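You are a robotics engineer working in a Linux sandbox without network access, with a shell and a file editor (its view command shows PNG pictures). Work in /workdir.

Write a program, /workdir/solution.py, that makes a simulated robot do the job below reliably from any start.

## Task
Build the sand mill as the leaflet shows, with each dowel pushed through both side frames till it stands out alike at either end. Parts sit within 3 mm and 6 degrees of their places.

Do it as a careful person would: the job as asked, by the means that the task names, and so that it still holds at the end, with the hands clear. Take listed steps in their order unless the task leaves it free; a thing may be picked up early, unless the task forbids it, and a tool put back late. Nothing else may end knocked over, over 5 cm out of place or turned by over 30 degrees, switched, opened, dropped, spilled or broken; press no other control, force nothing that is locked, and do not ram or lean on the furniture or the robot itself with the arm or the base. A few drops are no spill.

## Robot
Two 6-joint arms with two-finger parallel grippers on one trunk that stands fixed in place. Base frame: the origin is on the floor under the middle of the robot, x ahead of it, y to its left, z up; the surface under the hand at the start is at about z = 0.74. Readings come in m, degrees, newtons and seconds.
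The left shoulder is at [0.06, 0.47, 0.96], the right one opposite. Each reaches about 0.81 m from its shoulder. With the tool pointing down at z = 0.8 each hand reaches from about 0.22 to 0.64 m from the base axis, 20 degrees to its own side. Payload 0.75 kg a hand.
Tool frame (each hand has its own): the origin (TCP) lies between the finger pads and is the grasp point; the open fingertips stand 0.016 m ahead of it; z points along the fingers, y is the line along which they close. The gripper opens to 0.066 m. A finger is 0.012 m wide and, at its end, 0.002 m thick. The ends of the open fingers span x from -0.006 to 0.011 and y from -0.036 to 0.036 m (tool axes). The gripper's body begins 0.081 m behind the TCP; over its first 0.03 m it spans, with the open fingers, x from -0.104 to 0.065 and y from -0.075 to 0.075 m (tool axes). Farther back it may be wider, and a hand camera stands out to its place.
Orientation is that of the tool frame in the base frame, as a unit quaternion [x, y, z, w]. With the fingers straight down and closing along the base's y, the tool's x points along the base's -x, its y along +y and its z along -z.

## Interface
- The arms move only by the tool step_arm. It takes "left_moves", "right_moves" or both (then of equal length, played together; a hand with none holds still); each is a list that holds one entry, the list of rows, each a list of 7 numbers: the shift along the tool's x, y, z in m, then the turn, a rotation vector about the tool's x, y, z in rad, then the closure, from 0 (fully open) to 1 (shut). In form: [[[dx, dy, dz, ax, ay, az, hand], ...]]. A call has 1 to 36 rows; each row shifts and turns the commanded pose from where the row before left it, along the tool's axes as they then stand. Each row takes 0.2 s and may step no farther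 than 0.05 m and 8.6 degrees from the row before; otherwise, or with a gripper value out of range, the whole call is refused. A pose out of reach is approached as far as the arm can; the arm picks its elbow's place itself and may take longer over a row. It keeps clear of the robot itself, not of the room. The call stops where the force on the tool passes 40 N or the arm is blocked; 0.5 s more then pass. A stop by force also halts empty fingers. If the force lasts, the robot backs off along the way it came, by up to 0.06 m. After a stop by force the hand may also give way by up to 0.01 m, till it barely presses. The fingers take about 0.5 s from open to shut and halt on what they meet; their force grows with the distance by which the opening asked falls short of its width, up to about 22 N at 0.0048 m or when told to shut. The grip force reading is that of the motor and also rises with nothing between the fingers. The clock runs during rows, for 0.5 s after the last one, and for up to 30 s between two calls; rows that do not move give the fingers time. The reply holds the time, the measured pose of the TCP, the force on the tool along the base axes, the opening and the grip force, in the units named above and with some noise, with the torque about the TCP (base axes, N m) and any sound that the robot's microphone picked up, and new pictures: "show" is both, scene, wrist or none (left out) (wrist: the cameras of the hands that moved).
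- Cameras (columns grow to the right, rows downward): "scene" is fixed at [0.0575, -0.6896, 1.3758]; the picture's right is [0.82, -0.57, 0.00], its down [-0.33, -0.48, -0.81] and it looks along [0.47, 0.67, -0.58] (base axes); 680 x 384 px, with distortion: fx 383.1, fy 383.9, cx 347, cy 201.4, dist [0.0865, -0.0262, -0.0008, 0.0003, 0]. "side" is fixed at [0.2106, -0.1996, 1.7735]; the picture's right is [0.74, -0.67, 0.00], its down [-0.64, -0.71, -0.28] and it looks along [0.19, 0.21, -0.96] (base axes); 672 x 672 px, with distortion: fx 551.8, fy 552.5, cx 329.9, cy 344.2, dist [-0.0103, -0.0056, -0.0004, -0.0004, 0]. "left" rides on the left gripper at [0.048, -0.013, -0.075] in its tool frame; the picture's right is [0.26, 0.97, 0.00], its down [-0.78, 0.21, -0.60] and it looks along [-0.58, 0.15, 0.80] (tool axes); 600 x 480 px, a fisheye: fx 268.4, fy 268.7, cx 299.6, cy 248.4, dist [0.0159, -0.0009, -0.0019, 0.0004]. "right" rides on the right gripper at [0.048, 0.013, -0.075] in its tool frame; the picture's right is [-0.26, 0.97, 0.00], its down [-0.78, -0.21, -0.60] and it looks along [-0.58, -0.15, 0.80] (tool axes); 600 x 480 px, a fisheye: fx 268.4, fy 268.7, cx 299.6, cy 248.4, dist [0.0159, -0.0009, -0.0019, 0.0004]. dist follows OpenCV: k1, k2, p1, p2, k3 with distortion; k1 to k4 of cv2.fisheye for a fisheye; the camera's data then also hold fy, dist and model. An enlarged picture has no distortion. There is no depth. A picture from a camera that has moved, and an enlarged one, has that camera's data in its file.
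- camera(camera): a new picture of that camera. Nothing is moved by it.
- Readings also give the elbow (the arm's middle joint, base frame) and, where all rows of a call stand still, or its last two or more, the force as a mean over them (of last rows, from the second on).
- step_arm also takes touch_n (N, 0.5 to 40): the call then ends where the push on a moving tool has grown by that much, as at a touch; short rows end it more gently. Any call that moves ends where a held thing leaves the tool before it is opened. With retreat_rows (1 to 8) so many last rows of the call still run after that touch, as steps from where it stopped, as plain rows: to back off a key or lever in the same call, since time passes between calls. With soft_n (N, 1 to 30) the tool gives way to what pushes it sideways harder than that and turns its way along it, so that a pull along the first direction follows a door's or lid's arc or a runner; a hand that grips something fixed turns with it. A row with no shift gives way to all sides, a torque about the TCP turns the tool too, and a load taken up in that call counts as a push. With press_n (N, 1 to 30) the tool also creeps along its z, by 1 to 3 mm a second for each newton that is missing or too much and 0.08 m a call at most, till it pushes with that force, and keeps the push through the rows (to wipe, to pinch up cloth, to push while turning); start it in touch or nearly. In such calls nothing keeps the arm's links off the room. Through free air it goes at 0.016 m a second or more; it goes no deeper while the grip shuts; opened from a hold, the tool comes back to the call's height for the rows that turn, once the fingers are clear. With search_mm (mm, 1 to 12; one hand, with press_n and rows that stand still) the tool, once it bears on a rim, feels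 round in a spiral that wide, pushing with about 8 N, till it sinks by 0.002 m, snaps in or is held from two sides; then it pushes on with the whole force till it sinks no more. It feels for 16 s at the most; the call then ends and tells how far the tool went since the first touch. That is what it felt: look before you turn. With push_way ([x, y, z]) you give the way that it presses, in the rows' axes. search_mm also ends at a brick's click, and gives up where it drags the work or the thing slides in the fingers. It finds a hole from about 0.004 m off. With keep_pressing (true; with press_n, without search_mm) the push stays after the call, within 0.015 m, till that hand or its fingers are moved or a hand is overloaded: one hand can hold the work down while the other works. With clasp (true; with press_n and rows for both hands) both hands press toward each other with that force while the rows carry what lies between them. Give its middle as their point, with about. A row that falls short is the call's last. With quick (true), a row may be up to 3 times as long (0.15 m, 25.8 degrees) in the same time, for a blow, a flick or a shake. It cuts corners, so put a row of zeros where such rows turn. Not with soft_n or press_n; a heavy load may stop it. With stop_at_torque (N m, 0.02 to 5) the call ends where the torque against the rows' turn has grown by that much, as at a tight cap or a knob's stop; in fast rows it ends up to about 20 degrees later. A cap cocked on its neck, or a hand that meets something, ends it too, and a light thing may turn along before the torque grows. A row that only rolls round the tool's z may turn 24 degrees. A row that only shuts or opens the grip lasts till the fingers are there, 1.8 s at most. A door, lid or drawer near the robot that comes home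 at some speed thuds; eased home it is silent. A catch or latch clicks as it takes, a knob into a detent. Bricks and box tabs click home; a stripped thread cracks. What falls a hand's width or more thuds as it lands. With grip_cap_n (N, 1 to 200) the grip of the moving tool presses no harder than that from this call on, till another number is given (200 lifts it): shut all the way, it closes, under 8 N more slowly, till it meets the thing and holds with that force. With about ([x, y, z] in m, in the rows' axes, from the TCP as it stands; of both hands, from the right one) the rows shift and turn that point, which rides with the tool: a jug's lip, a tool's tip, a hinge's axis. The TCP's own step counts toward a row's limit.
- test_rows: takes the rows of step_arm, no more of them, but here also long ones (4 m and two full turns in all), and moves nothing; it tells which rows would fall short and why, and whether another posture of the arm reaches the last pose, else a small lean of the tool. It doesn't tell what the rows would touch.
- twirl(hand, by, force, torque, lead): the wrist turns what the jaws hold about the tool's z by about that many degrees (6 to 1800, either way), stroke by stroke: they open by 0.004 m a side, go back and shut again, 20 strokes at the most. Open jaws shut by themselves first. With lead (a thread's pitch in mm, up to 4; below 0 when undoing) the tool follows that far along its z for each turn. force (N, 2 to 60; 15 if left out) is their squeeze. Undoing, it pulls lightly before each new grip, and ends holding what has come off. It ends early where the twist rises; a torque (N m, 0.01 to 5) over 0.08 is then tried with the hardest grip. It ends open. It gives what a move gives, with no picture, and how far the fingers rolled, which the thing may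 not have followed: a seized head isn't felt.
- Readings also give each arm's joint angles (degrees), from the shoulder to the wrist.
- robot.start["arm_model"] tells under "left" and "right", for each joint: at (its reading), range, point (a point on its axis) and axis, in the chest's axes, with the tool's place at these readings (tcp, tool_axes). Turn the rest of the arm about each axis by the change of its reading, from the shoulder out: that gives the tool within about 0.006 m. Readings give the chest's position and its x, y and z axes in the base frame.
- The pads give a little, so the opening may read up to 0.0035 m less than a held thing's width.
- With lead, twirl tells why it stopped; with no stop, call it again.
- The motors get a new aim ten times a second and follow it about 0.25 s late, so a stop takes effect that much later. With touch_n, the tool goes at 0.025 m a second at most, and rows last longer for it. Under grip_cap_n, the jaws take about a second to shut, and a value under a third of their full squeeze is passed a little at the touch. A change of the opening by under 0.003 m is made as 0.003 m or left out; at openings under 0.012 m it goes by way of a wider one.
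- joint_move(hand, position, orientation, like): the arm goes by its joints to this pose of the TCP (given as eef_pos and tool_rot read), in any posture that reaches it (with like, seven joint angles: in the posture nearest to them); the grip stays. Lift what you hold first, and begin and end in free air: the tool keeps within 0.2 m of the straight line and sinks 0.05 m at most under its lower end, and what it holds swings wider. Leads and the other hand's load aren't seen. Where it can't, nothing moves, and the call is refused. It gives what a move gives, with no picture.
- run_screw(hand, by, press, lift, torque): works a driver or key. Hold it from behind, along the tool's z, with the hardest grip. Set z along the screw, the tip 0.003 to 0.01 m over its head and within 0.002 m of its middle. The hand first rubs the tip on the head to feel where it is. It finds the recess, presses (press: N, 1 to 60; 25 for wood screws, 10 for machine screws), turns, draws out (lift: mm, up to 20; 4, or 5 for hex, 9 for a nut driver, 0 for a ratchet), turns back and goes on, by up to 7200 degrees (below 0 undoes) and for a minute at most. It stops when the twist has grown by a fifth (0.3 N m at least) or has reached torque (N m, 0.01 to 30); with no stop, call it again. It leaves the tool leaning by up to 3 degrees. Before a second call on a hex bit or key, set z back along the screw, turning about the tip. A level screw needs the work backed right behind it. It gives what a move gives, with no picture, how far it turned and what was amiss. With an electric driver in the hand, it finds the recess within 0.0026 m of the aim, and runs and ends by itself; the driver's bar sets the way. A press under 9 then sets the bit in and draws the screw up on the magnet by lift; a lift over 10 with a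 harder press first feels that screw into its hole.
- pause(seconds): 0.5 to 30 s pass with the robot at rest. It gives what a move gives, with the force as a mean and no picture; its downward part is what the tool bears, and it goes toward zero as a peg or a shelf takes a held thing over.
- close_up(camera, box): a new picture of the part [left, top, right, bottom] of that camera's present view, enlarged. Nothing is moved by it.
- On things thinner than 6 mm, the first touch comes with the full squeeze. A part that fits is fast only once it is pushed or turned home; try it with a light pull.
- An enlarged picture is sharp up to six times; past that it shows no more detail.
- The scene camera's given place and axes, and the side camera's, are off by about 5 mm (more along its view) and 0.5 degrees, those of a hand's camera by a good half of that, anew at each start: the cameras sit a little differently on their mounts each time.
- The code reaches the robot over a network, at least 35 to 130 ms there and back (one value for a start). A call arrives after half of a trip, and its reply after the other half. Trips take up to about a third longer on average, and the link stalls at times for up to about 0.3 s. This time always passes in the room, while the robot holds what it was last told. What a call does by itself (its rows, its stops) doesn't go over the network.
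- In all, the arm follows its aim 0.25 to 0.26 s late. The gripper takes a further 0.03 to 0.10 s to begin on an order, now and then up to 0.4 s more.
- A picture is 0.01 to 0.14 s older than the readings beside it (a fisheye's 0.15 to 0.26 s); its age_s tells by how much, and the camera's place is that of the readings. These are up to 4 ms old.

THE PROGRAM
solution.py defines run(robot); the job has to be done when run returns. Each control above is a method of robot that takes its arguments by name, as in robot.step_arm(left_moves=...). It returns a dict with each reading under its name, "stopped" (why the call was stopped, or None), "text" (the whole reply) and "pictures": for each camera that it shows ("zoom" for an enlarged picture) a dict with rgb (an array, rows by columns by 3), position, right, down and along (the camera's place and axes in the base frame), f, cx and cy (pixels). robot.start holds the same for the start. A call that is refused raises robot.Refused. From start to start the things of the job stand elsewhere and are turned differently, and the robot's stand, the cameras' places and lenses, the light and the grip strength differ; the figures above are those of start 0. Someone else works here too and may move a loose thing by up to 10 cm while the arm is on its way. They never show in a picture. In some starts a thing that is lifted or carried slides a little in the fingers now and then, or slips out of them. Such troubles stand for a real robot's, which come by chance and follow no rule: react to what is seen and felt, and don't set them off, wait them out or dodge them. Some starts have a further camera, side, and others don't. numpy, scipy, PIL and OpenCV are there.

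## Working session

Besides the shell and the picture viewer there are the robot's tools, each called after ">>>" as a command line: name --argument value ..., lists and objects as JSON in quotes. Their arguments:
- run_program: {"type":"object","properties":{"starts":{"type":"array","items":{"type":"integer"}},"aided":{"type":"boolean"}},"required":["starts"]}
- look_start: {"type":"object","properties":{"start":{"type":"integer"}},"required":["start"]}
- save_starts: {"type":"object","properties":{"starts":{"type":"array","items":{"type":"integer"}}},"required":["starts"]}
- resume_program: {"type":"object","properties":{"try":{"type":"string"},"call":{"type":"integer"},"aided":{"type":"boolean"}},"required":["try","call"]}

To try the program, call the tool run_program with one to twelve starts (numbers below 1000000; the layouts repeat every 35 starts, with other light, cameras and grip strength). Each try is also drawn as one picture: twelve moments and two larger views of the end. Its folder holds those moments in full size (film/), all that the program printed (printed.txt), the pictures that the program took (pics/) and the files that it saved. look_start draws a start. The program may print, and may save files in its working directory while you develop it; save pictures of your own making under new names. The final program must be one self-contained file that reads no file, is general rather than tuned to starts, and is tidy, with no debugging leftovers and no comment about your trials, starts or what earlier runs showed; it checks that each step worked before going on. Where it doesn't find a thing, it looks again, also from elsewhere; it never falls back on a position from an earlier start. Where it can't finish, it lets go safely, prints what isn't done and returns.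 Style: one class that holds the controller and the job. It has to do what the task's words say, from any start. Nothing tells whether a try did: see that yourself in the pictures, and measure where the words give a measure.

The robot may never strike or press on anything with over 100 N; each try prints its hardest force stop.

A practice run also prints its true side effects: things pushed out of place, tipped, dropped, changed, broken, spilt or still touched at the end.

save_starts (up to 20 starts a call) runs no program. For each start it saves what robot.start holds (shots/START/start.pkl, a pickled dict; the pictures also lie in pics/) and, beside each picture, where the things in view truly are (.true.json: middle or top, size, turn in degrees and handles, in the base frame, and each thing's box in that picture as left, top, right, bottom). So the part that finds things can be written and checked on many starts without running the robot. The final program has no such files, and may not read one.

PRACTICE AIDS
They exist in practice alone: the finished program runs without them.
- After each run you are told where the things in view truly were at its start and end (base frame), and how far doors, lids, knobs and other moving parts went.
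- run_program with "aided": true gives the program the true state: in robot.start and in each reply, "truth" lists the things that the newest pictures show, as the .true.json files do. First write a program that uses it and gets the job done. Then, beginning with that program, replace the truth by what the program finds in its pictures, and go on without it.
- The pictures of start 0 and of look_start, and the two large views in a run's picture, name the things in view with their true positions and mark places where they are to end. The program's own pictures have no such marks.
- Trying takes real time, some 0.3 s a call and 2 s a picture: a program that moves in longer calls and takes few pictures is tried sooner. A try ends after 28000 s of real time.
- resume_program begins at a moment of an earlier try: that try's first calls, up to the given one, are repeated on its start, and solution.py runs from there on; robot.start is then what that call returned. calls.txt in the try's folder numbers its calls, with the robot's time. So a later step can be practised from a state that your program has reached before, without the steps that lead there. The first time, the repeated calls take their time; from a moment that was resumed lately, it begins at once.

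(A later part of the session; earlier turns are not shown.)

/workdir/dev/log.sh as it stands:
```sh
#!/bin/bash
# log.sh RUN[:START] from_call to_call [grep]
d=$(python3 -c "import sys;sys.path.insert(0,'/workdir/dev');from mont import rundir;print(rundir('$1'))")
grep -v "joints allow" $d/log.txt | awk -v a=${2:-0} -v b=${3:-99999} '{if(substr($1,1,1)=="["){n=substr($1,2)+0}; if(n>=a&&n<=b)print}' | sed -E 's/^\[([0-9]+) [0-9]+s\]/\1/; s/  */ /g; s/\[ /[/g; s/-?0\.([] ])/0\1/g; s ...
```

>>> run_program --starts '[36,37,39,40,41,42,44,45]' --aided true

```text
start 36: the program ran to its end; ended at 1246 s after 766 calls; force stops 1, the hardest at 43 N; side effects: sand mill cradle was pushed out of place; picture: runs/039_start36/film.png
truly, at the start (base frame, m): mill base middle [0.551, 0.055, 0.749], turned 22.0 degrees; catch tray middle [0.323, 0.088, 0.753], turned -179.0 degrees; side frame middle [0.58, 0.267, 0.836], turned -95.0 degrees; side frame middle [0.526, 0.272, 0.836], turned -95.0 degrees; paddle wheel middle [0.383, -0.029, 0.768], turned 46.0 degrees; paddle wheel middle [0.472, -0.129, 0.768], turned 159.0 degrees; dowel middle [0.336, -0.123, 0.755], turned -95.0 degrees; dowel middle [0.332, -0.167, 0.755], turned -95.0 degrees; dowel middle [0.328, -0.211, 0.755], turned -95.0 degrees; dowel middle [0.324, -0.254, 0.755], turned -95.0 degrees; top deck middle [0.605, -0.207, 0.755], turned -86.0 degrees; sand hopper middle [0.356, 0.23, 0.762], turned -140.0 degrees; sand sieve middle [0.38, 0.38, 0.75], turned 150.0 degrees; dowel rest middle [0.33, -0.188, 0.748], turned -95.0 degrees; frame rack middle [0.553, 0.27, 0.749], turned -95.0 degrees; wheel cradle middle [0.455, -0.27, 0.745], turned -90.0 degrees
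truly, at the end (base frame, m): mill base middle [0.339, -0.393, 0.749], turned 155.0 degrees; catch tray middle [0.34, -0.393, 0.759], turned -25.0 degrees; side frame middle [0.349, -0.37, 0.836], turned 155.0 degrees; side frame middle [0.327, -0.419, 0.836], turned 155.0 degrees; paddle wheel middle [0.317, -0.382, 0.811], turned 155.0 degrees; paddle wheel middle [0.312, 0.197, 0.769], turned -89.0 degrees; dowel middle [0.318, -0.38, 0.812], turned -25.0 degrees; dowel middle [0.435, -0.442, 0.761], turned -121.0 degrees; dowel middle [0.61, -0.46, 0.756], turned 61.0 degrees; dowel middle [0.632, -0.49, 0.758], turned -26.0 degrees; top deck middle [0.611, -0.204, 0.755], turned -81.0 degrees; sand hopper middle [0.362, 0.312, 0.762], turned -140.0 degrees; sand sieve middle [0.38, 0.38, 0.75], turned 150.0 degrees
Setback: the hopper isn't where it was
Setback: the arm stopped in row 7 (left hand): the held thing left the tool; the commanded pose is now the measured one
Setback: the dowel 3 doesn't go through
Setback: the arm stopped in row 9 (right hand): the force on the tool passed its limit at 43 N (the readings are from after the stop); the commanded pose is now the measured one
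Setback: the right arm fell short
Giving up: the base can't be found
NOT DONE ['tray', 'frame 1', 'frame 2', 'yellow', 'dowel 4'] t 1245.7 calls 766 cpu 121.18801094

start 37: the program ran to its end; ended at 2026 s after 1093 calls; force stops 0; side effects: sand mill frame is still touched; picture: runs/039_start37/film.png
truly, at the start (base frame, m): mill base middle [0.367, 0.104, 0.749], turned -92.0 degrees; catch tray middle [0.302, 0.288, 0.753], turned 2.0 degrees; side frame middle [0.456, 0.487, 0.836], turned -60.0 degrees; side frame middle [0.409, 0.461, 0.836], turned -60.0 degrees; paddle wheel middle [0.368, -0.14, 0.772], turned 0.0 degrees; paddle wheel middle [0.49, 0.203, 0.768], turned 33.0 degrees; dowel middle [0.242, 0.008, 0.755], turned -93.0 degrees; dowel middle [0.24, -0.035, 0.755], turned -93.0 degrees; dowel middle [0.237, -0.079, 0.755], turned -93.0 degrees; dowel middle [0.234, -0.123, 0.755], turned -93.0 degrees; top deck middle [0.5, -0.154, 0.755], turned -113.0 degrees; sand hopper middle [0.248, 0.506, 0.762], turned -139.0 degrees; sand sieve middle [0.234, 0.107, 0.75], turned 37.0 degrees; wheel cradle middle [0.343, -0.115, 0.745], turned -95.0 degrees; dowel rest middle [0.238, -0.057, 0.748], turned -93.0 degrees; deck rest middle [0.5, -0.154, 0.746], turned -113.0 degrees
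truly, at the end (base frame, m): mill base middle [0.747, -0.413, 0.749], turned 67.0 degrees; catch tray middle [0.747, -0.412, 0.759], turned -113.0 degrees; side frame middle [0.26, -0.555, 1.126], turned 63.0 degrees; side frame middle [0.728, -0.405, 0.836], turned 67.0 degrees; paddle wheel middle [0.258, -0.531, 1.091], turned -175.0 degrees; paddle wheel middle [0.49, 0.203, 0.768], turned 33.0 degrees; dowel middle [0.298, -0.549, 1.113], turned 151.0 degrees; dowel middle [0.24, -0.036, 0.755], turned -93.0 degrees; dowel middle [0.237, -0.079, 0.755], turned -93.0 degrees; dowel middle [0.234, -0.123, 0.755], turned -93.0 degrees; top deck middle [0.53, -0.255, 0.755], turned 127.0 degrees; sand hopper middle [0.248, 0.506, 0.762], turned -139.0 degrees; sand sieve middle [0.234, 0.107, 0.75], turned 37.0 degrees; frame rack middle [0.43, 0.473, 0.749], turned -60.0 degrees
Setback: the arm stopped in row 8 (left hand): the held thing left the tool; the commanded pose is now the measured one
Setback: the right arm fell short
Setback: the tray has slipped
Setback: the tray lies badly in the fingers
Setback: the red is out of reach
Setback: the red is out of reach
Setback: the frame 2 isn't where it was put
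Setback: the dowel 4 isn't where it was put
Setback: the dowel 4 isn't where it was put
Setback: the end of the dowel 4 is out of reach
Setback: the end of the dowel 4 is out of reach
Setback: the frame 1 isn't where it was put
Setback: the right arm fell short
Setback: the arm stopped in row 10 (right hand): the arm was blocked (hand on something outside); the commanded pose is now the measured one
Setback: the right arm fell short
Setback: the right arm fell short
Giving up: the base can't be found
NOT DONE ['tray', 'yellow', 'dowel 4'] t 2025.6 calls 1093 cpu 292.879250413

start 39: the program ran to its end; ended at 1432 s after 867 calls; force stops 0; side effects: none; picture: runs/039_start39/film.png
truly, at the start (base frame, m): mill base middle [0.623, -0.089, 0.749], turned 55.0 degrees; catch tray middle [0.385, -0.025, 0.753], turned -162.0 degrees; side frame middle [0.503, 0.294, 0.836], turned -69.0 degrees; side frame middle [0.452, 0.275, 0.836], turned -69.0 degrees; paddle wheel middle [0.399, -0.153, 0.768], turned 85.0 degrees; paddle wheel middle [0.651, -0.254, 0.768], turned 141.0 degrees; dowel middle [0.359, -0.27, 0.755], turned -91.0 degrees; dowel middle [0.358, -0.314, 0.755], turned -91.0 degrees; dowel middle [0.357, -0.358, 0.755], turned -91.0 degrees; dowel middle [0.357, -0.402, 0.755], turned -91.0 degrees; top deck middle [0.549, -0.353, 0.755], turned -95.0 degrees; sand hopper middle [0.337, 0.209, 0.762], turned -143.0 degrees; sand sieve middle [0.399, 0.106, 0.75], turned -19.0 degrees; dowel rest middle [0.358, -0.336, 0.748], turned -91.0 degrees; frame rack middle [0.478, 0.284, 0.749], turned -69.0 degrees; wheel cradle middle [0.455, -0.32, 0.745], turned -90.0 degrees
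truly, at the end (base frame, m): mill base middle [0.362, -0.03, 0.749], turned -1.0 degrees; catch tray middle [0.362, -0.03, 0.759], turned 179.0 degrees; side frame middle [0.362, -0.056, 0.836], turned -1.0 degrees; side frame middle [0.362, -0.005, 0.836], turned -1.0 degrees; paddle wheel middle [0.386, -0.033, 0.811], turned 179.0 degrees; paddle wheel middle [0.708, -0.175, 0.769], turned 157.0 degrees; dowel middle [0.386, -0.031, 0.812], turned -1.0 degrees; dowel middle [0.544, 0.068, 0.745], turned 16.0 degrees; dowel middle [0.357, -0.36, 0.755], turned -91.0 degrees; dowel middle [0.357, -0.404, 0.755], turned -91.0 degrees; top deck middle [0.549, -0.353, 0.755], turned -95.0 degrees; sand hopper middle [0.37, 0.447, 0.762], turned -82.0 degrees; sand sieve middle [0.399, 0.105, 0.75], turned -19.0 degrees
Setback: the red isn't where it was
Setback: the right arm fell short
Setback: the fingers missed the red
Setback: the fingers missed the red
Setback: the dowel 3 is out of reach
Setback: the fingers missed the red
Setback: the arm stopped in row 11 (left hand): the held thing left the tool; the commanded pose is now the measured one
Setback: the dowel 3 is out of reach
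NOT DONE ['tray', 'frame 1', 'frame 2', 'yellow', 'dowel 4'] t 1432.0 calls 867 cpu 133.847931337

start 40: the program ran to its end; ended at 1858 s after 1285 calls; force stops 0; side effects: none; picture: runs/039_start40/film.png
truly, at the start (base frame, m): mill base middle [0.588, 0.122, 0.749], turned 4.0 degrees; catch tray middle [0.406, 0.313, 0.753], turned -19.0 degrees; side frame middle [0.663, 0.421, 0.836], turned -68.0 degrees; side frame middle [0.613, 0.401, 0.836], turned -68.0 degrees; paddle wheel middle [0.37, 0.077, 0.768], turned 71.0 degrees; paddle wheel middle [0.512, -0.158, 0.772], turned -88.0 degrees; dowel middle [0.369, -0.006, 0.755], turned -91.0 degrees; dowel middle [0.368, -0.05, 0.755], turned -91.0 degrees; dowel middle [0.367, -0.094, 0.755], turned -91.0 degrees; dowel middle [0.366, -0.138, 0.755], turned -91.0 degrees; top deck middle [0.624, -0.098, 0.755], turned -98.0 degrees; sand hopper middle [0.402, 0.506, 0.762], turned -157.0 degrees; sand sieve middle [0.411, 0.18, 0.75], turned 127.0 degrees; dowel rest middle [0.368, -0.071, 0.748], turned -91.0 degrees; wheel cradle middle [0.511, -0.11, 0.745], turned -88.0 degrees; deck rest middle [0.624, -0.098, 0.746], turned -98.0 degrees
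truly, at the end (base frame, m): mill base middle [0.406, 0.11, 0.749], turned 15.0 degrees; catch tray middle [0.406, 0.11, 0.759], turned -165.0 degrees; side frame middle [0.413, 0.088, 0.836], turned -165.0 degrees; side frame middle [0.399, 0.139, 0.836], turned -165.0 degrees; paddle wheel middle [0.383, 0.105, 0.811], turned -164.0 degrees; paddle wheel middle [0.43, 0.122, 0.847], turned -161.0 degrees; dowel middle [0.383, 0.104, 0.812], turned -164.0 degrees; dowel middle [0.437, 0.097, 0.852], turned -164.0 degrees; dowel middle [0.367, -0.095, 0.755], turned -91.0 degrees; dowel middle [0.366, -0.139, 0.755], turned -91.0 degrees; top deck middle [0.624, -0.098, 0.755], turned -98.0 degrees; sand hopper middle [0.402, 0.506, 0.762], turned -157.0 degrees; sand sieve middle [0.491, 0.401, 0.75], turned 127.0 degrees
Setback: the arm stopped in row 6 (right hand): the held thing left the tool; the commanded pose is now the measured one
Setback: a small move leads out of reach
Setback: the dowel 2 doesn't go through
Setback: the dowel 2 doesn't go through
Setback: the dowel 2 isn't where it was put
Setback: the dowel 2 isn't where it was put
Setback: the dowel 2 isn't where it was put
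Setback: the dowel 2 isn't where it was put
NOT DONE ['tray', 'frame 1', 'frame 2', 'yellow', 'dowel 1', 'red', 'dowel 2'] t 1858.0 calls 1285 cpu 127.68587533

start 41: the program ran to its end; ended at 913 s after 563 calls; force stops 0; side effects: sand mill yellow wheel on the floor; picture: runs/039_start41/film.png
truly, at the start (base frame, m): mill base middle [0.5, 0.088, 0.749], turned 107.0 degrees; catch tray middle [0.313, 0.239, 0.753], turned -115.0 degrees; side frame middle [0.607, 0.371, 0.836], turned -78.0 degrees; side frame middle [0.554, 0.36, 0.836], turned -78.0 degrees; paddle wheel middle [0.317, -0.018, 0.768], turned -79.0 degrees; paddle wheel middle [0.426, -0.404, 0.768], turned -94.0 degrees; dowel middle [0.324, -0.142, 0.755], turned -76.0 degrees; dowel middle [0.334, -0.185, 0.755], turned -76.0 degrees; dowel middle [0.345, -0.228, 0.755], turned -76.0 degrees; dowel middle [0.355, -0.271, 0.755], turned -76.0 degrees; top deck middle [0.572, -0.269, 0.755], turned -99.0 degrees; sand hopper middle [0.432, 0.353, 0.762], turned 166.0 degrees; sand sieve middle [0.355, 0.108, 0.75], turned 77.0 degrees; dowel rest middle [0.339, -0.206, 0.748], turned -76.0 degrees; wheel cradle middle [0.455, -0.22, 0.745], turned -90.0 degrees; deck rest middle [0.572, -0.269, 0.746], turned -99.0 degrees
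truly, at the end (base frame, m): mill base middle [0.41, 0.021, 0.749], turned -38.0 degrees; catch tray middle [0.411, 0.021, 0.759], turned 142.0 degrees; side frame middle [0.395, 0.001, 0.836], turned -38.0 degrees; side frame middle [0.426, 0.04, 0.836], turned -38.0 degrees; paddle wheel middle [0.587, -1.238, 0.029], turned -117.0 degrees; paddle wheel middle [0.426, -0.404, 0.768], turned -94.0 degrees; dowel middle [0.574, 0.143, 0.745], turned 28.0 degrees; dowel middle [0.334, -0.184, 0.755], turned -77.0 degrees; dowel middle [0.344, -0.226, 0.755], turned -77.0 degrees; dowel middle [0.355, -0.27, 0.755], turned -77.0 degrees; top deck middle [0.572, -0.269, 0.755], turned -99.0 degrees; sand hopper middle [0.432, 0.353, 0.762], turned 166.0 degrees; sand sieve middle [0.363, 0.452, 0.75], turned 167.0 degrees
Setback: the arm stopped in row 8 (left hand): the held thing left the tool; the commanded pose is now the measured one
Setback: the dowel 1 doesn't go through
Setback: the arm stopped in row 13 (right hand): the held thing left the tool; the commanded pose is now the measured one
Giving up: the yellow can't be found
NOT DONE ['tray', 'frame 1', 'frame 2'] t 912.9 calls 563 cpu 91.401192399

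start 42: the program ran to its end; ended at 1486 s after 861 calls; force stops 0; side effects: none; picture: runs/039_start42/film.png
truly, at the start (base frame, m): mill base middle [0.391, 0.02, 0.749], turned -89.0 degrees; catch tray middle [0.264, 0.18, 0.753], turned -102.0 degrees; side frame middle [0.503, 0.336, 0.836], turned -84.0 degrees; side frame middle [0.45, 0.33, 0.836], turned -84.0 degrees; paddle wheel middle [0.609, 0.155, 0.768], turned -78.0 degrees; paddle wheel middle [0.447, -0.333, 0.769], turned 107.0 degrees; dowel middle [0.266, -0.122, 0.755], turned -89.0 degrees; dowel middle [0.267, -0.166, 0.755], turned -89.0 degrees; dowel middle [0.268, -0.21, 0.755], turned -89.0 degrees; dowel middle [0.269, -0.254, 0.755], turned -89.0 degrees; top deck middle [0.551, -0.169, 0.755], turned -115.0 degrees; sand hopper middle [0.375, 0.174, 0.762], turned -77.0 degrees; sand sieve middle [0.625, 0.352, 0.75], turned -73.0 degrees; frame rack middle [0.476, 0.333, 0.749], turned -84.0 degrees; dowel rest middle [0.267, -0.188, 0.748], turned -89.0 degrees; wheel cradle middle [0.395, -0.207, 0.745], turned -83.0 degrees
truly, at the end (base frame, m): mill base middle [0.375, 0.051, 0.749], turned -161.0 degrees; catch tray middle [0.374, 0.052, 0.759], turned 19.0 degrees; side frame middle [0.382, 0.03, 0.836], turned 19.0 degrees; side frame middle [0.365, 0.079, 0.836], turned 19.0 degrees; paddle wheel middle [0.396, 0.061, 0.807], turned 14.0 degrees; paddle wheel middle [0.447, -0.333, 0.769], turned 107.0 degrees; dowel middle [0.407, 0.031, 0.813], turned -173.0 degrees; dowel middle [0.267, -0.167, 0.755], turned -89.0 degrees; dowel middle [0.268, -0.211, 0.755], turned -89.0 degrees; dowel middle [0.269, -0.255, 0.755], turned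 -89.0 degrees; top deck middle [0.551, -0.169, 0.755], turned -115.0 degrees; sand hopper middle [0.375, 0.174, 0.762], turned -77.0 degrees; sand sieve middle [0.625, 0.352, 0.75], turned -73.0 degrees
Setback: the left arm fell short
Setback: the left arm fell short
Setback: the dowel 4 is out of reach
Setback: the dowel 4 doesn't go through
Setback: the frame 2 isn't where it was put
Setback: the frame 2 isn't where it was put
Setback: the frame 2 isn't where it was put
Setback: the frame 2 isn't where it was put
Setback: the frame 2 isn't where it was put
Setback: the frame 2 isn't where it was put
Setback: the frame 2 isn't where it was put
NOT DONE ['tray', 'frame 1', 'frame 2', 'yellow', 'dowel 4'] t 1485.7 calls 861 cpu 165.589698452

start 44: the program ran to its end; ended at 2713 s after 1935 calls; force stops 0; side effects: none; picture: runs/039_start44/film.png
truly, at the start (base frame, m): mill base middle [0.587, -0.033, 0.749], turned -18.0 degrees; catch tray middle [0.401, -0.103, 0.753], turned 122.0 degrees; side frame middle [0.457, 0.19, 0.836], turned -91.0 degrees; side frame middle [0.403, 0.19, 0.836], turned -91.0 degrees; paddle wheel middle [0.469, -0.445, 0.768], turned -15.0 degrees; paddle wheel middle [0.324, -0.431, 0.768], turned 119.0 degrees; dowel middle [0.337, -0.207, 0.755], turned -93.0 degrees; dowel middle [0.335, -0.251, 0.755], turned -93.0 degrees; dowel middle [0.333, -0.295, 0.755], turned -93.0 degrees; dowel middle [0.33, -0.339, 0.755], turned -93.0 degrees; top deck middle [0.656, -0.247, 0.755], turned -97.0 degrees; sand hopper middle [0.304, 0.315, 0.762], turned -162.0 degrees; sand sieve middle [0.671, 0.275, 0.75], turned -91.0 degrees; dowel rest middle [0.334, -0.273, 0.748], turned -93.0 degrees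; wheel cradle middle [0.455, -0.32, 0.745], turned -90.0 degrees; frame rack middle [0.43, 0.19, 0.749], turned -91.0 degrees
truly, at the end (base frame, m): mill base middle [0.421, -0.126, 0.749], turned 6.0 degrees; catch tray middle [0.42, -0.125, 0.759], turned -174.0 degrees; side frame middle [0.424, -0.151, 0.836], turned -174.0 degrees; side frame middle [0.418, -0.101, 0.836], turned -174.0 degrees; paddle wheel middle [0.397, -0.13, 0.811], turned -174.0 degrees; paddle wheel middle [0.447, -0.124, 0.851], turned -173.0 degrees; dowel middle [0.397, -0.129, 0.812], turned 6.0 degrees; dowel middle [0.447, -0.123, 0.852], turned -174.0 degrees; dowel middle [0.348, -0.135, 0.909], turned -174.0 degrees; dowel middle [0.495, -0.118, 0.909], turned 7.0 degrees; top deck middle [0.421, -0.126, 0.901], turned -174.0 degrees; sand hopper middle [0.435, -0.124, 0.912], turned -78.0 degrees; sand sieve middle [0.434, -0.124, 0.937], turned -164.0 degrees
Setback: the base isn't where it was
Setback: the tray lies badly in the fingers
Setback: the tray lies badly in the fingers
Setback: the arm stopped in row 9 (right hand): the held thing left the tool; the commanded pose is now the measured one
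Setback: the dowel 4 is out of reach
Setback: the dowel 3 doesn't go through
Setback: the dowel 3 doesn't go through
Setback: the dowel 3 doesn't go through
Setback: the dowel 3 doesn't go through
Setback: the dowel 3 doesn't go through
Setback: the dowel 3 doesn't go through
DONE ['tray', 'frame 1', 'frame 2', 'yellow', 'dowel 4', 'red', 'dowel 3', 'deck', 'dowel 2', 'dowel 1', 'hopper', 'sieve'] t 2712.6 calls 1935 cpu 231.986878139

start 45: the program ran to its end; ended at 2388 s after 1667 calls; force stops 0; side effects: none; picture: runs/039_start45/film.png
truly, at the start (base frame, m): mill base middle [0.548, -0.166, 0.749], turned 169.0 degrees; catch tray middle [0.363, 0.082, 0.753], turned 18.0 degrees; side frame middle [0.534, 0.06, 0.836], turned -91.0 degrees; side frame middle [0.48, 0.061, 0.836], turned -91.0 degrees; paddle wheel middle [0.595, -0.301, 0.768], turned -143.0 degrees; paddle wheel middle [0.338, -0.15, 0.768], turned -41.0 degrees; dowel middle [0.281, -0.339, 0.755], turned -90.0 degrees; dowel middle [0.281, -0.383, 0.755], turned -90.0 degrees; dowel middle [0.281, -0.427, 0.755], turned -90.0 degrees; dowel middle [0.28, -0.471, 0.755], turned -90.0 degrees; top deck middle [0.498, -0.405, 0.755], turned -89.0 degrees; sand hopper middle [0.297, 0.209, 0.762], turned 142.0 degrees; sand sieve middle [0.391, 0.244, 0.75], turned 114.0 degrees; wheel cradle middle [0.405, -0.37, 0.745], turned -90.0 degrees; dowel rest middle [0.281, -0.405, 0.748], turned -90.0 degrees; frame rack middle [0.507, 0.061, 0.749], turned -91.0 degrees
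truly, at the end (base frame, m): mill base middle [0.323, -0.093, 0.749], turned -174.0 degrees; catch tray middle [0.323, -0.093, 0.759], turned -174.0 degrees; side frame middle [0.326, -0.118, 0.836], turned -174.0 degrees; side frame middle [0.321, -0.068, 0.836], turned -174.0 degrees; paddle wheel middle [0.299, -0.094, 0.811], turned 6.0 degrees; paddle wheel middle [0.349, -0.092, 0.851], turned 6.0 degrees; dowel middle [0.299, -0.095, 0.812], turned -174.0 degrees; dowel middle [0.349, -0.091, 0.852], turned 6.0 degrees; dowel middle [0.25, -0.101, 0.909], turned 6.0 degrees; dowel middle [0.397, -0.086, 0.909], turned -174.0 degrees; top deck middle [0.323, -0.093, 0.901], turned -174.0 degrees; sand hopper middle [0.337, -0.092, 0.912], turned -106.0 degrees; sand sieve middle [0.338, -0.092, 0.937], turned -173.0 degrees; dowel rest middle [0.28, -0.406, 0.748], turned -91.0 degrees
Setback: the red isn't where it was
Setback: the tray lies badly in the fingers
Setback: the frame 1 lies badly in the fingers
Setback: the left arm fell short
Setback: the arm stopped in row 4 (right hand): the held thing left the tool; the commanded pose is now the measured one
Setback: the arm stopped in row 7 (right hand): the held thing left the tool; the commanded pose is now the measured one
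Setback: the dowel 2 doesn't go through
Setback: the dowel 2 doesn't go through
Setback: the arm stopped in row 3 (left hand): the held thing left the tool; the commanded pose is now the measured one
DONE ['tray', 'frame 1', 'frame 2', 'yellow', 'dowel 1', 'red', 'dowel 2', 'deck', 'dowel 3', 'dowel 4', 'hopper', 'sieve'] t 2387.8 calls 1667 cpu 201.349870949
```

```bash
cd /workdir
for s in 41 42 44; do echo == $s; W=140 dev/log.sh 39:$s 0 9999 "FED|ENTERED|backed|SETBACK|axle|braced" | head -42; done
```

```text
== 41
80 SETBACK ('the arm stopped in row 8 (left hand): the held thing left the tool; the commanded pose is now the measured one',) ['assemble', 
286 axle dowel 1 low axle yellow
364 backed 2.5 [-1.7 4.4 1.3]
369 backed 2.5 [-0.9 1.5 1.1]
398 ENTERED ((11.05), (71.87))
402 backed 4.32 [0 -5.9 -3.5]
407 FED [-0.4 -74.2 -0.8 0.4 0.1 -0.1] [-0.3 -3.4 -2.4] lean -1.0 [(1.0), (-3.0)] base [372.3 -16.3 -15.4]
410 backed 4.07 [-1.2 -4.8 -0.7]
415 FED [1.7 -74. -0.1 -0.6 -0.2 2.6] [-1.3 -3.7 -1.8] lean -1.4 [(1.4), (-3.1)] base [372.4 -15.7 -15.6]
420 backed 3.62 [-0.6 -4.3 -1.5]
425 FED [3.3 -73.1 0.5 -0.9 0 3.8] [4.3 -3. -0.5] lean -0.4 [(0.4), (-3.0)] base [372.5 -14.9 -15.1]
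430 backed 3.68 [-2.1 -3.1 -2. ]
435 FED [2.5 -72.4 1.4 -1.6 -0.1 2.7] [2.6 -2.6 -1.9] lean -0.1 [(0.1), (-3.0)] base [373. -14.9 -15.3]
440 backed 3.87 [-3.4 -3.9 -3. ]
445 FED [0.3 -73.3 0.2 -0.6 -0.1 0.8] [-4.1 -3.5 -3.2] lean -1.1 [(1.1), (-3.0)] base [373. -14.7 -15.4]
450 backed 3.60 [-2.7 -3.4 -1.7]
455 FED [1.8 -72.4 0.5 -0.8 -0.2 2. ] [-5.5 -3.2 -3.9] lean -0.2 [(0.2), (-3.0)] base [372.9 -14.9 -15.5]
460 backed 3.73 [-4.9 -4.8 -2.2]
465 FED [0 -73.9 -0.3 -0.4 -0.5 0.6] [-23.9 -6.4 -10.6] lean -2.8 [(2.8), (-3.2)] base [372.7 -14.8 -15.4]
470 backed 2.60 [-0.5 -3.3 0.8]
475 FED [1.9 -72.7 1.6 -2.2 0 2.4] [-1.3 -4.1 0.5] lean -1.7 [(1.7), (-3.1)] base [373. -15. -15.6]
475 SAVED 475_axle
475 SETBACK ("the dowel 1 doesn't go through",) ['assemble', 'g', 'g', 'axle', 'feed']
488 SETBACK ('the arm stopped in row 13 (right hand): the held thing left the tool; the commanded pose is now the measured one',) ['g', 'g',
== 42
185 axle dowel 4 low axle yellow
207 SAVED 207_axle
207 SETBACK ('the left arm fell short',) ['assemble', 'g', 'g', 'axle', 'g', 'fetch', 'g', 'hand_over', 'g', 'go', 'travel', 'follow', 'foll
229 axle dowel 4 low axle yellow
278 SAVED 278_axle
278 SETBACK ('the left arm fell short',) ['assemble', 'g', 'g', 'axle', 'g', 'go', 'travel', 'follow']
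308 axle dowel 4 low axle yellow
314 SAVED 314_axle
314 SETBACK ('the dowel 4 is out of reach', 'dowel 4') ['assemble', 'g', 'g', 'axle', 'g', 'fetch']
330 axle dowel 4 low axle yellow
423 backed 2.5 [0.1 -3.4 1.5]
425 backed 2.5 [0.2 -1.4 0.4]
449 ENTERED ((0.09), (72.07))
450 backed 2.72 [-0.3 -2. 1.2]
455 FED [0.7 -67. -0.2 -0.1 0.1 0.2] [-0.3 -2. 1.7] lean 0.0 [(0.1), (0.0)] base [370.6 46.4 15. ]
459 backed 2.98 [0.5 -3. 1.7]
464 FED [0 -65.6 0.2 0.2 0.8 -0.1] [0.4 -2.1 1.1] lean -0.3 [(0.1), (-0.3)] base [370.7 46.5 15. ]
466 backed 3.10 [0.4 -2.2 1.2]
471 FED [-0.2 -58.5 -1. 2.2 1. -0.2] [0.2 -2.1 1.1] lean -0.5 [(0.1), (-0.5)] base [371. 46.2 14.9]
472 backed 3.08 [0.2 -2.1 1.1]
477 FED [0.1 -49.5 -0.2 1.7 0.8 0.2] [0.1 -2. 1.4] lean -0.1 [(0.0), (-0.1)] base [371.1 46.1 14.9]
478 backed 3.29 [0.2 -2.1 1.4]
483 FED [0.2 -40.9 0.4 0.4 0.7 -0.4] [0 -2.1 1.7] lean -0.1 [(0.1), (-0.1)] base [371.3 46. 14.9]
484 backed 3.47 [0 -2. 1.7]
489 FED [0.2 -35.2 0 2.7 0.9 0 ] [-0.1 -2. 2. ] lean 0.2 [(0.1), (0.2)] base [371.6 45.9 14.9]
490 backed 3.80 [0 -2.2 2.2]
495 FED [-0.1 -35. -0.3 4.5 0.6 -1.1] [0.6 -1.9 2. ] lean 0.2 [(-0.0), (0.2)] base [371.7 46. 14.9]
500 backed 4.14 [-0.7 -1.6 0.6]
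505 FED [0 -34.1 -0.2 0.7 0.2 -2.8] [1.3 -0.6 0.9] lean 2.2 [(-0.0), (2.2)] base [371.8 46. 15. ]
507 backed 5.0 [-0.9 -1.3 0.3]
512 FED [0.3 -33.1 -0.7 5.1 0.3 -0.8] [0.5 -0.4 2.9] lean 3.0 [(1.3), (3.0)] base [371.9 46.4 15. ]
517 backed 5.0 [-2.6 -1.7 0.7]
522 FED [0.1 -33.6 -0.7 6.9 0.4 -1.6] [0.9 -0.5 3.3] lean 2.4 [(0.3), (2.4)] base [371.6 46.6 15.1]
527 backed 5.0 [-2.1 2.8 1.5]
532 FED [0.1 -33.5 -0.1 5.1 0.4 0.9] [-0.3 -0.2 2.6] lean 4.8 [(3.5), (4.8)] base [372.3 47.9 15.6]
537 backed 5.0 [-4.1 -0.9 0.8]
542 FED [0.1 -33.7 -1.2 6.6 0.3 -1.4] [0.8 -0.6 3.7] lean 4.6 [(3.3), (4.6)] base [372.7 49.3 16.2]
547 backed 5.0 [-0.6 1.7 2.8]
552 FED [-0.4 -36.7 1. 5.9 0.2 -1.8] [1. -2.6 2.5] lean 3.6 [(3.4), (3.6)] base [373.4 52.7 17.8]
557 backed 5.0 [0.2 0.2 1.3]
562 FED [-0.1 -34.7 -1.3 7. 0.6 -1.7] [0.7 -2.4 2.6] lean 2.9 [(3.2), (2.9)] base [375.2 55.3 18.7]
562 SAVED 562_axle
== 44
56 SETBACK ("the base isn't where it was", 'base') ['assemble', 'g', 'g', 'place_base', 'g', 'move', 'g', 'fetch', 'g', 'pick', 'g', 'grip']
113 SETBACK ('the tray lies badly in the fingers',) ['assemble', 'g', 'g', 'seat', 'turn_costs']
149 SETBACK ('the tray lies badly in the fingers',) ['assemble', 'g', 'g', 'seat', 'turn_costs']
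374 axle dowel 4 low axle yellow
426 SAVED 426_axle
426 SETBACK ('the arm stopped in row 9 (right hand): the held thing left the tool; the commanded pose is now the measured one',) ['assemble'
476 axle dowel 4 low axle yellow
502 SAVED 502_axle
502 SETBACK ('the dowel 4 is out of reach', 'dowel 4') ['assemble', 'g', 'g', 'axle', 'g', 'fetch']
518 axle dowel 4 low axle yellow
603 backed 2.5 [-0.3 -2.5 0.4]
605 backed 2.5 [0.1 -2.1 0.3]
630 ENTERED ((0.49), (70.33))
634 backed 1.5 [-0.1 -1.4 0 ]
639 FED [0.8 -60.2 -0.3 0.5 -0.1 1.4] [-0.2 -1.9 -0.1] lean -1.5 [(-1.5), (0.1)] base [371.7 -66.7 166.8]
641 backed 1.5 [-0.5 -1.6 0.1]
646 FED [-0.1 -52.3 0.2 -0.4 -0.4 1.6] [-0.9 -1.7 0 ] lean -0.5 [(-0.5), (0.1)] base [371.9 -66.8 166.8]
650 backed 1.5 [-0.7 -1.8 -0.5]
655 FED [-0.3 -45.9 -0.3 0.1 -0.3 1.3] [-1.1 -1.6 -0.4] lean -0.3 [(-0.3), (0.1)] base [371.9 -66.8 166.8]
656 backed 1.62 [-1.1 -1.5 -0.4]
661 FED [-0.1 -39.4 -0.5 0.5 -0.1 2. ] [-1.2 -1.5 -0.4] lean -0.1 [(-0.1), (0.1)] base [371.9 -66.9 166.8]
662 backed 1.81 [-1.3 -1.5 -0.3]
667 FED [-0.8 -34.9 -0.2 0.5 -0.2 2.6] [-1.3 -1.5 -0.4] lean 0.0 [(0.0), (0.1)] base [371.9 -66.8 166.7]
668 backed 2.08 [-1.3 -1.5 -0.4]
673 FED [-0.4 -26.2 -0.4 -0.9 -0.3 1.8] [-1.2 -1.6 -0.4] lean -0.0 [(-0.0), (0.0)] base [371.9 -66.7 166.7]
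683 braced [-0.1 0.4 1. -0.1 -0.1 -0.2] lean [(0.1), (0.2)]
688 FED [-0.7 -22. -0.1 -0.5 -0.4 -0.2] None lean 0.2 [(0.2), (0.3)] base [372.2 -67.1 166.6]
693 FED [-0.3 -17.5 0 0.2 -0.5 -0.1] None lean 0.2 [(0.2), (0.1)] base [372.1 -67.2 166.6]
697 FED [-0.1 -12.6 -0.5 0.2 -0.2 0.2] None lean -0.1 [(-0.1), (0.1)] base [372.4 -67.7 166.4]
724 SAVED 724_axle
724 axle dowel 3 high axle red
803 backed 2.5 [0.3 -3.2 0.5]
808 backed 2.5 [1. 1.1 0 ]
821 ENTERED ((1.43), (71.95))
825 backed 3.04 [-0.8 -2. -1.1]
830 FED [-0.5 -60.4 0.7 -0.6 -0.3 0.6] [-0.3 -1.4 -0.3] lean 0.3 [(0.3), (0.0)] base [372.1 -67.9 166.4]
833 backed 3.43 [0.5 -3.6 0.3]
838 FED [0.7 -55.6 0.1 0.2 -0.1 1.6] [0.5 -2.2 0.6] lean -0.8 [(-0.8), (-0.2)] base [372.2 -67.8 166.4]
839 backed 3.31 [0.6 -2.3 0.6]
844 FED [-0.7 -51. 0.3 0.4 -0.3 -0.8] [1.1 -2.3 0.7] lean -0.8 [(-0.8), (-0.2)] base [372.2 -67.9 166.4]
845 backed 3.15 [1.2 -2.3 0.8]
850 FED [-0.3 -49.2 0.3 0.2 -0.2 -0.4] [1.2 -2.2 0.6] lean -0.6 [(-0.6), (-0.2)] base [372.2 -68. 166.3]
```

```bash
cd /workdir; wc -l src/*.py; ls runs | tail -20
```

```text
    93 src/a_head.py
   222 src/b_shapes.py
   280 src/c_vision.py
   147 src/c_vision2.py
   180 src/d_arm.py
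    93 src/d_holds.py
   248 src/e_core.py
   117 src/f_sight.py
   163 src/f_sight2.py
   159 src/g_plan.py
   221 src/h_handle.py
   100 src/h_site.py
   443 src/i_job.py
   143 src/k_run.py
  2609 total
030_start3
030_start43
035_start38
035_start73
036_start0
036_start3
036_start32
036_start9
037_start32
038_start103
038_start31
038_start60
039_start36
039_start37
039_start39
039_start40
039_start41
039_start42
039_start44
039_start45
```

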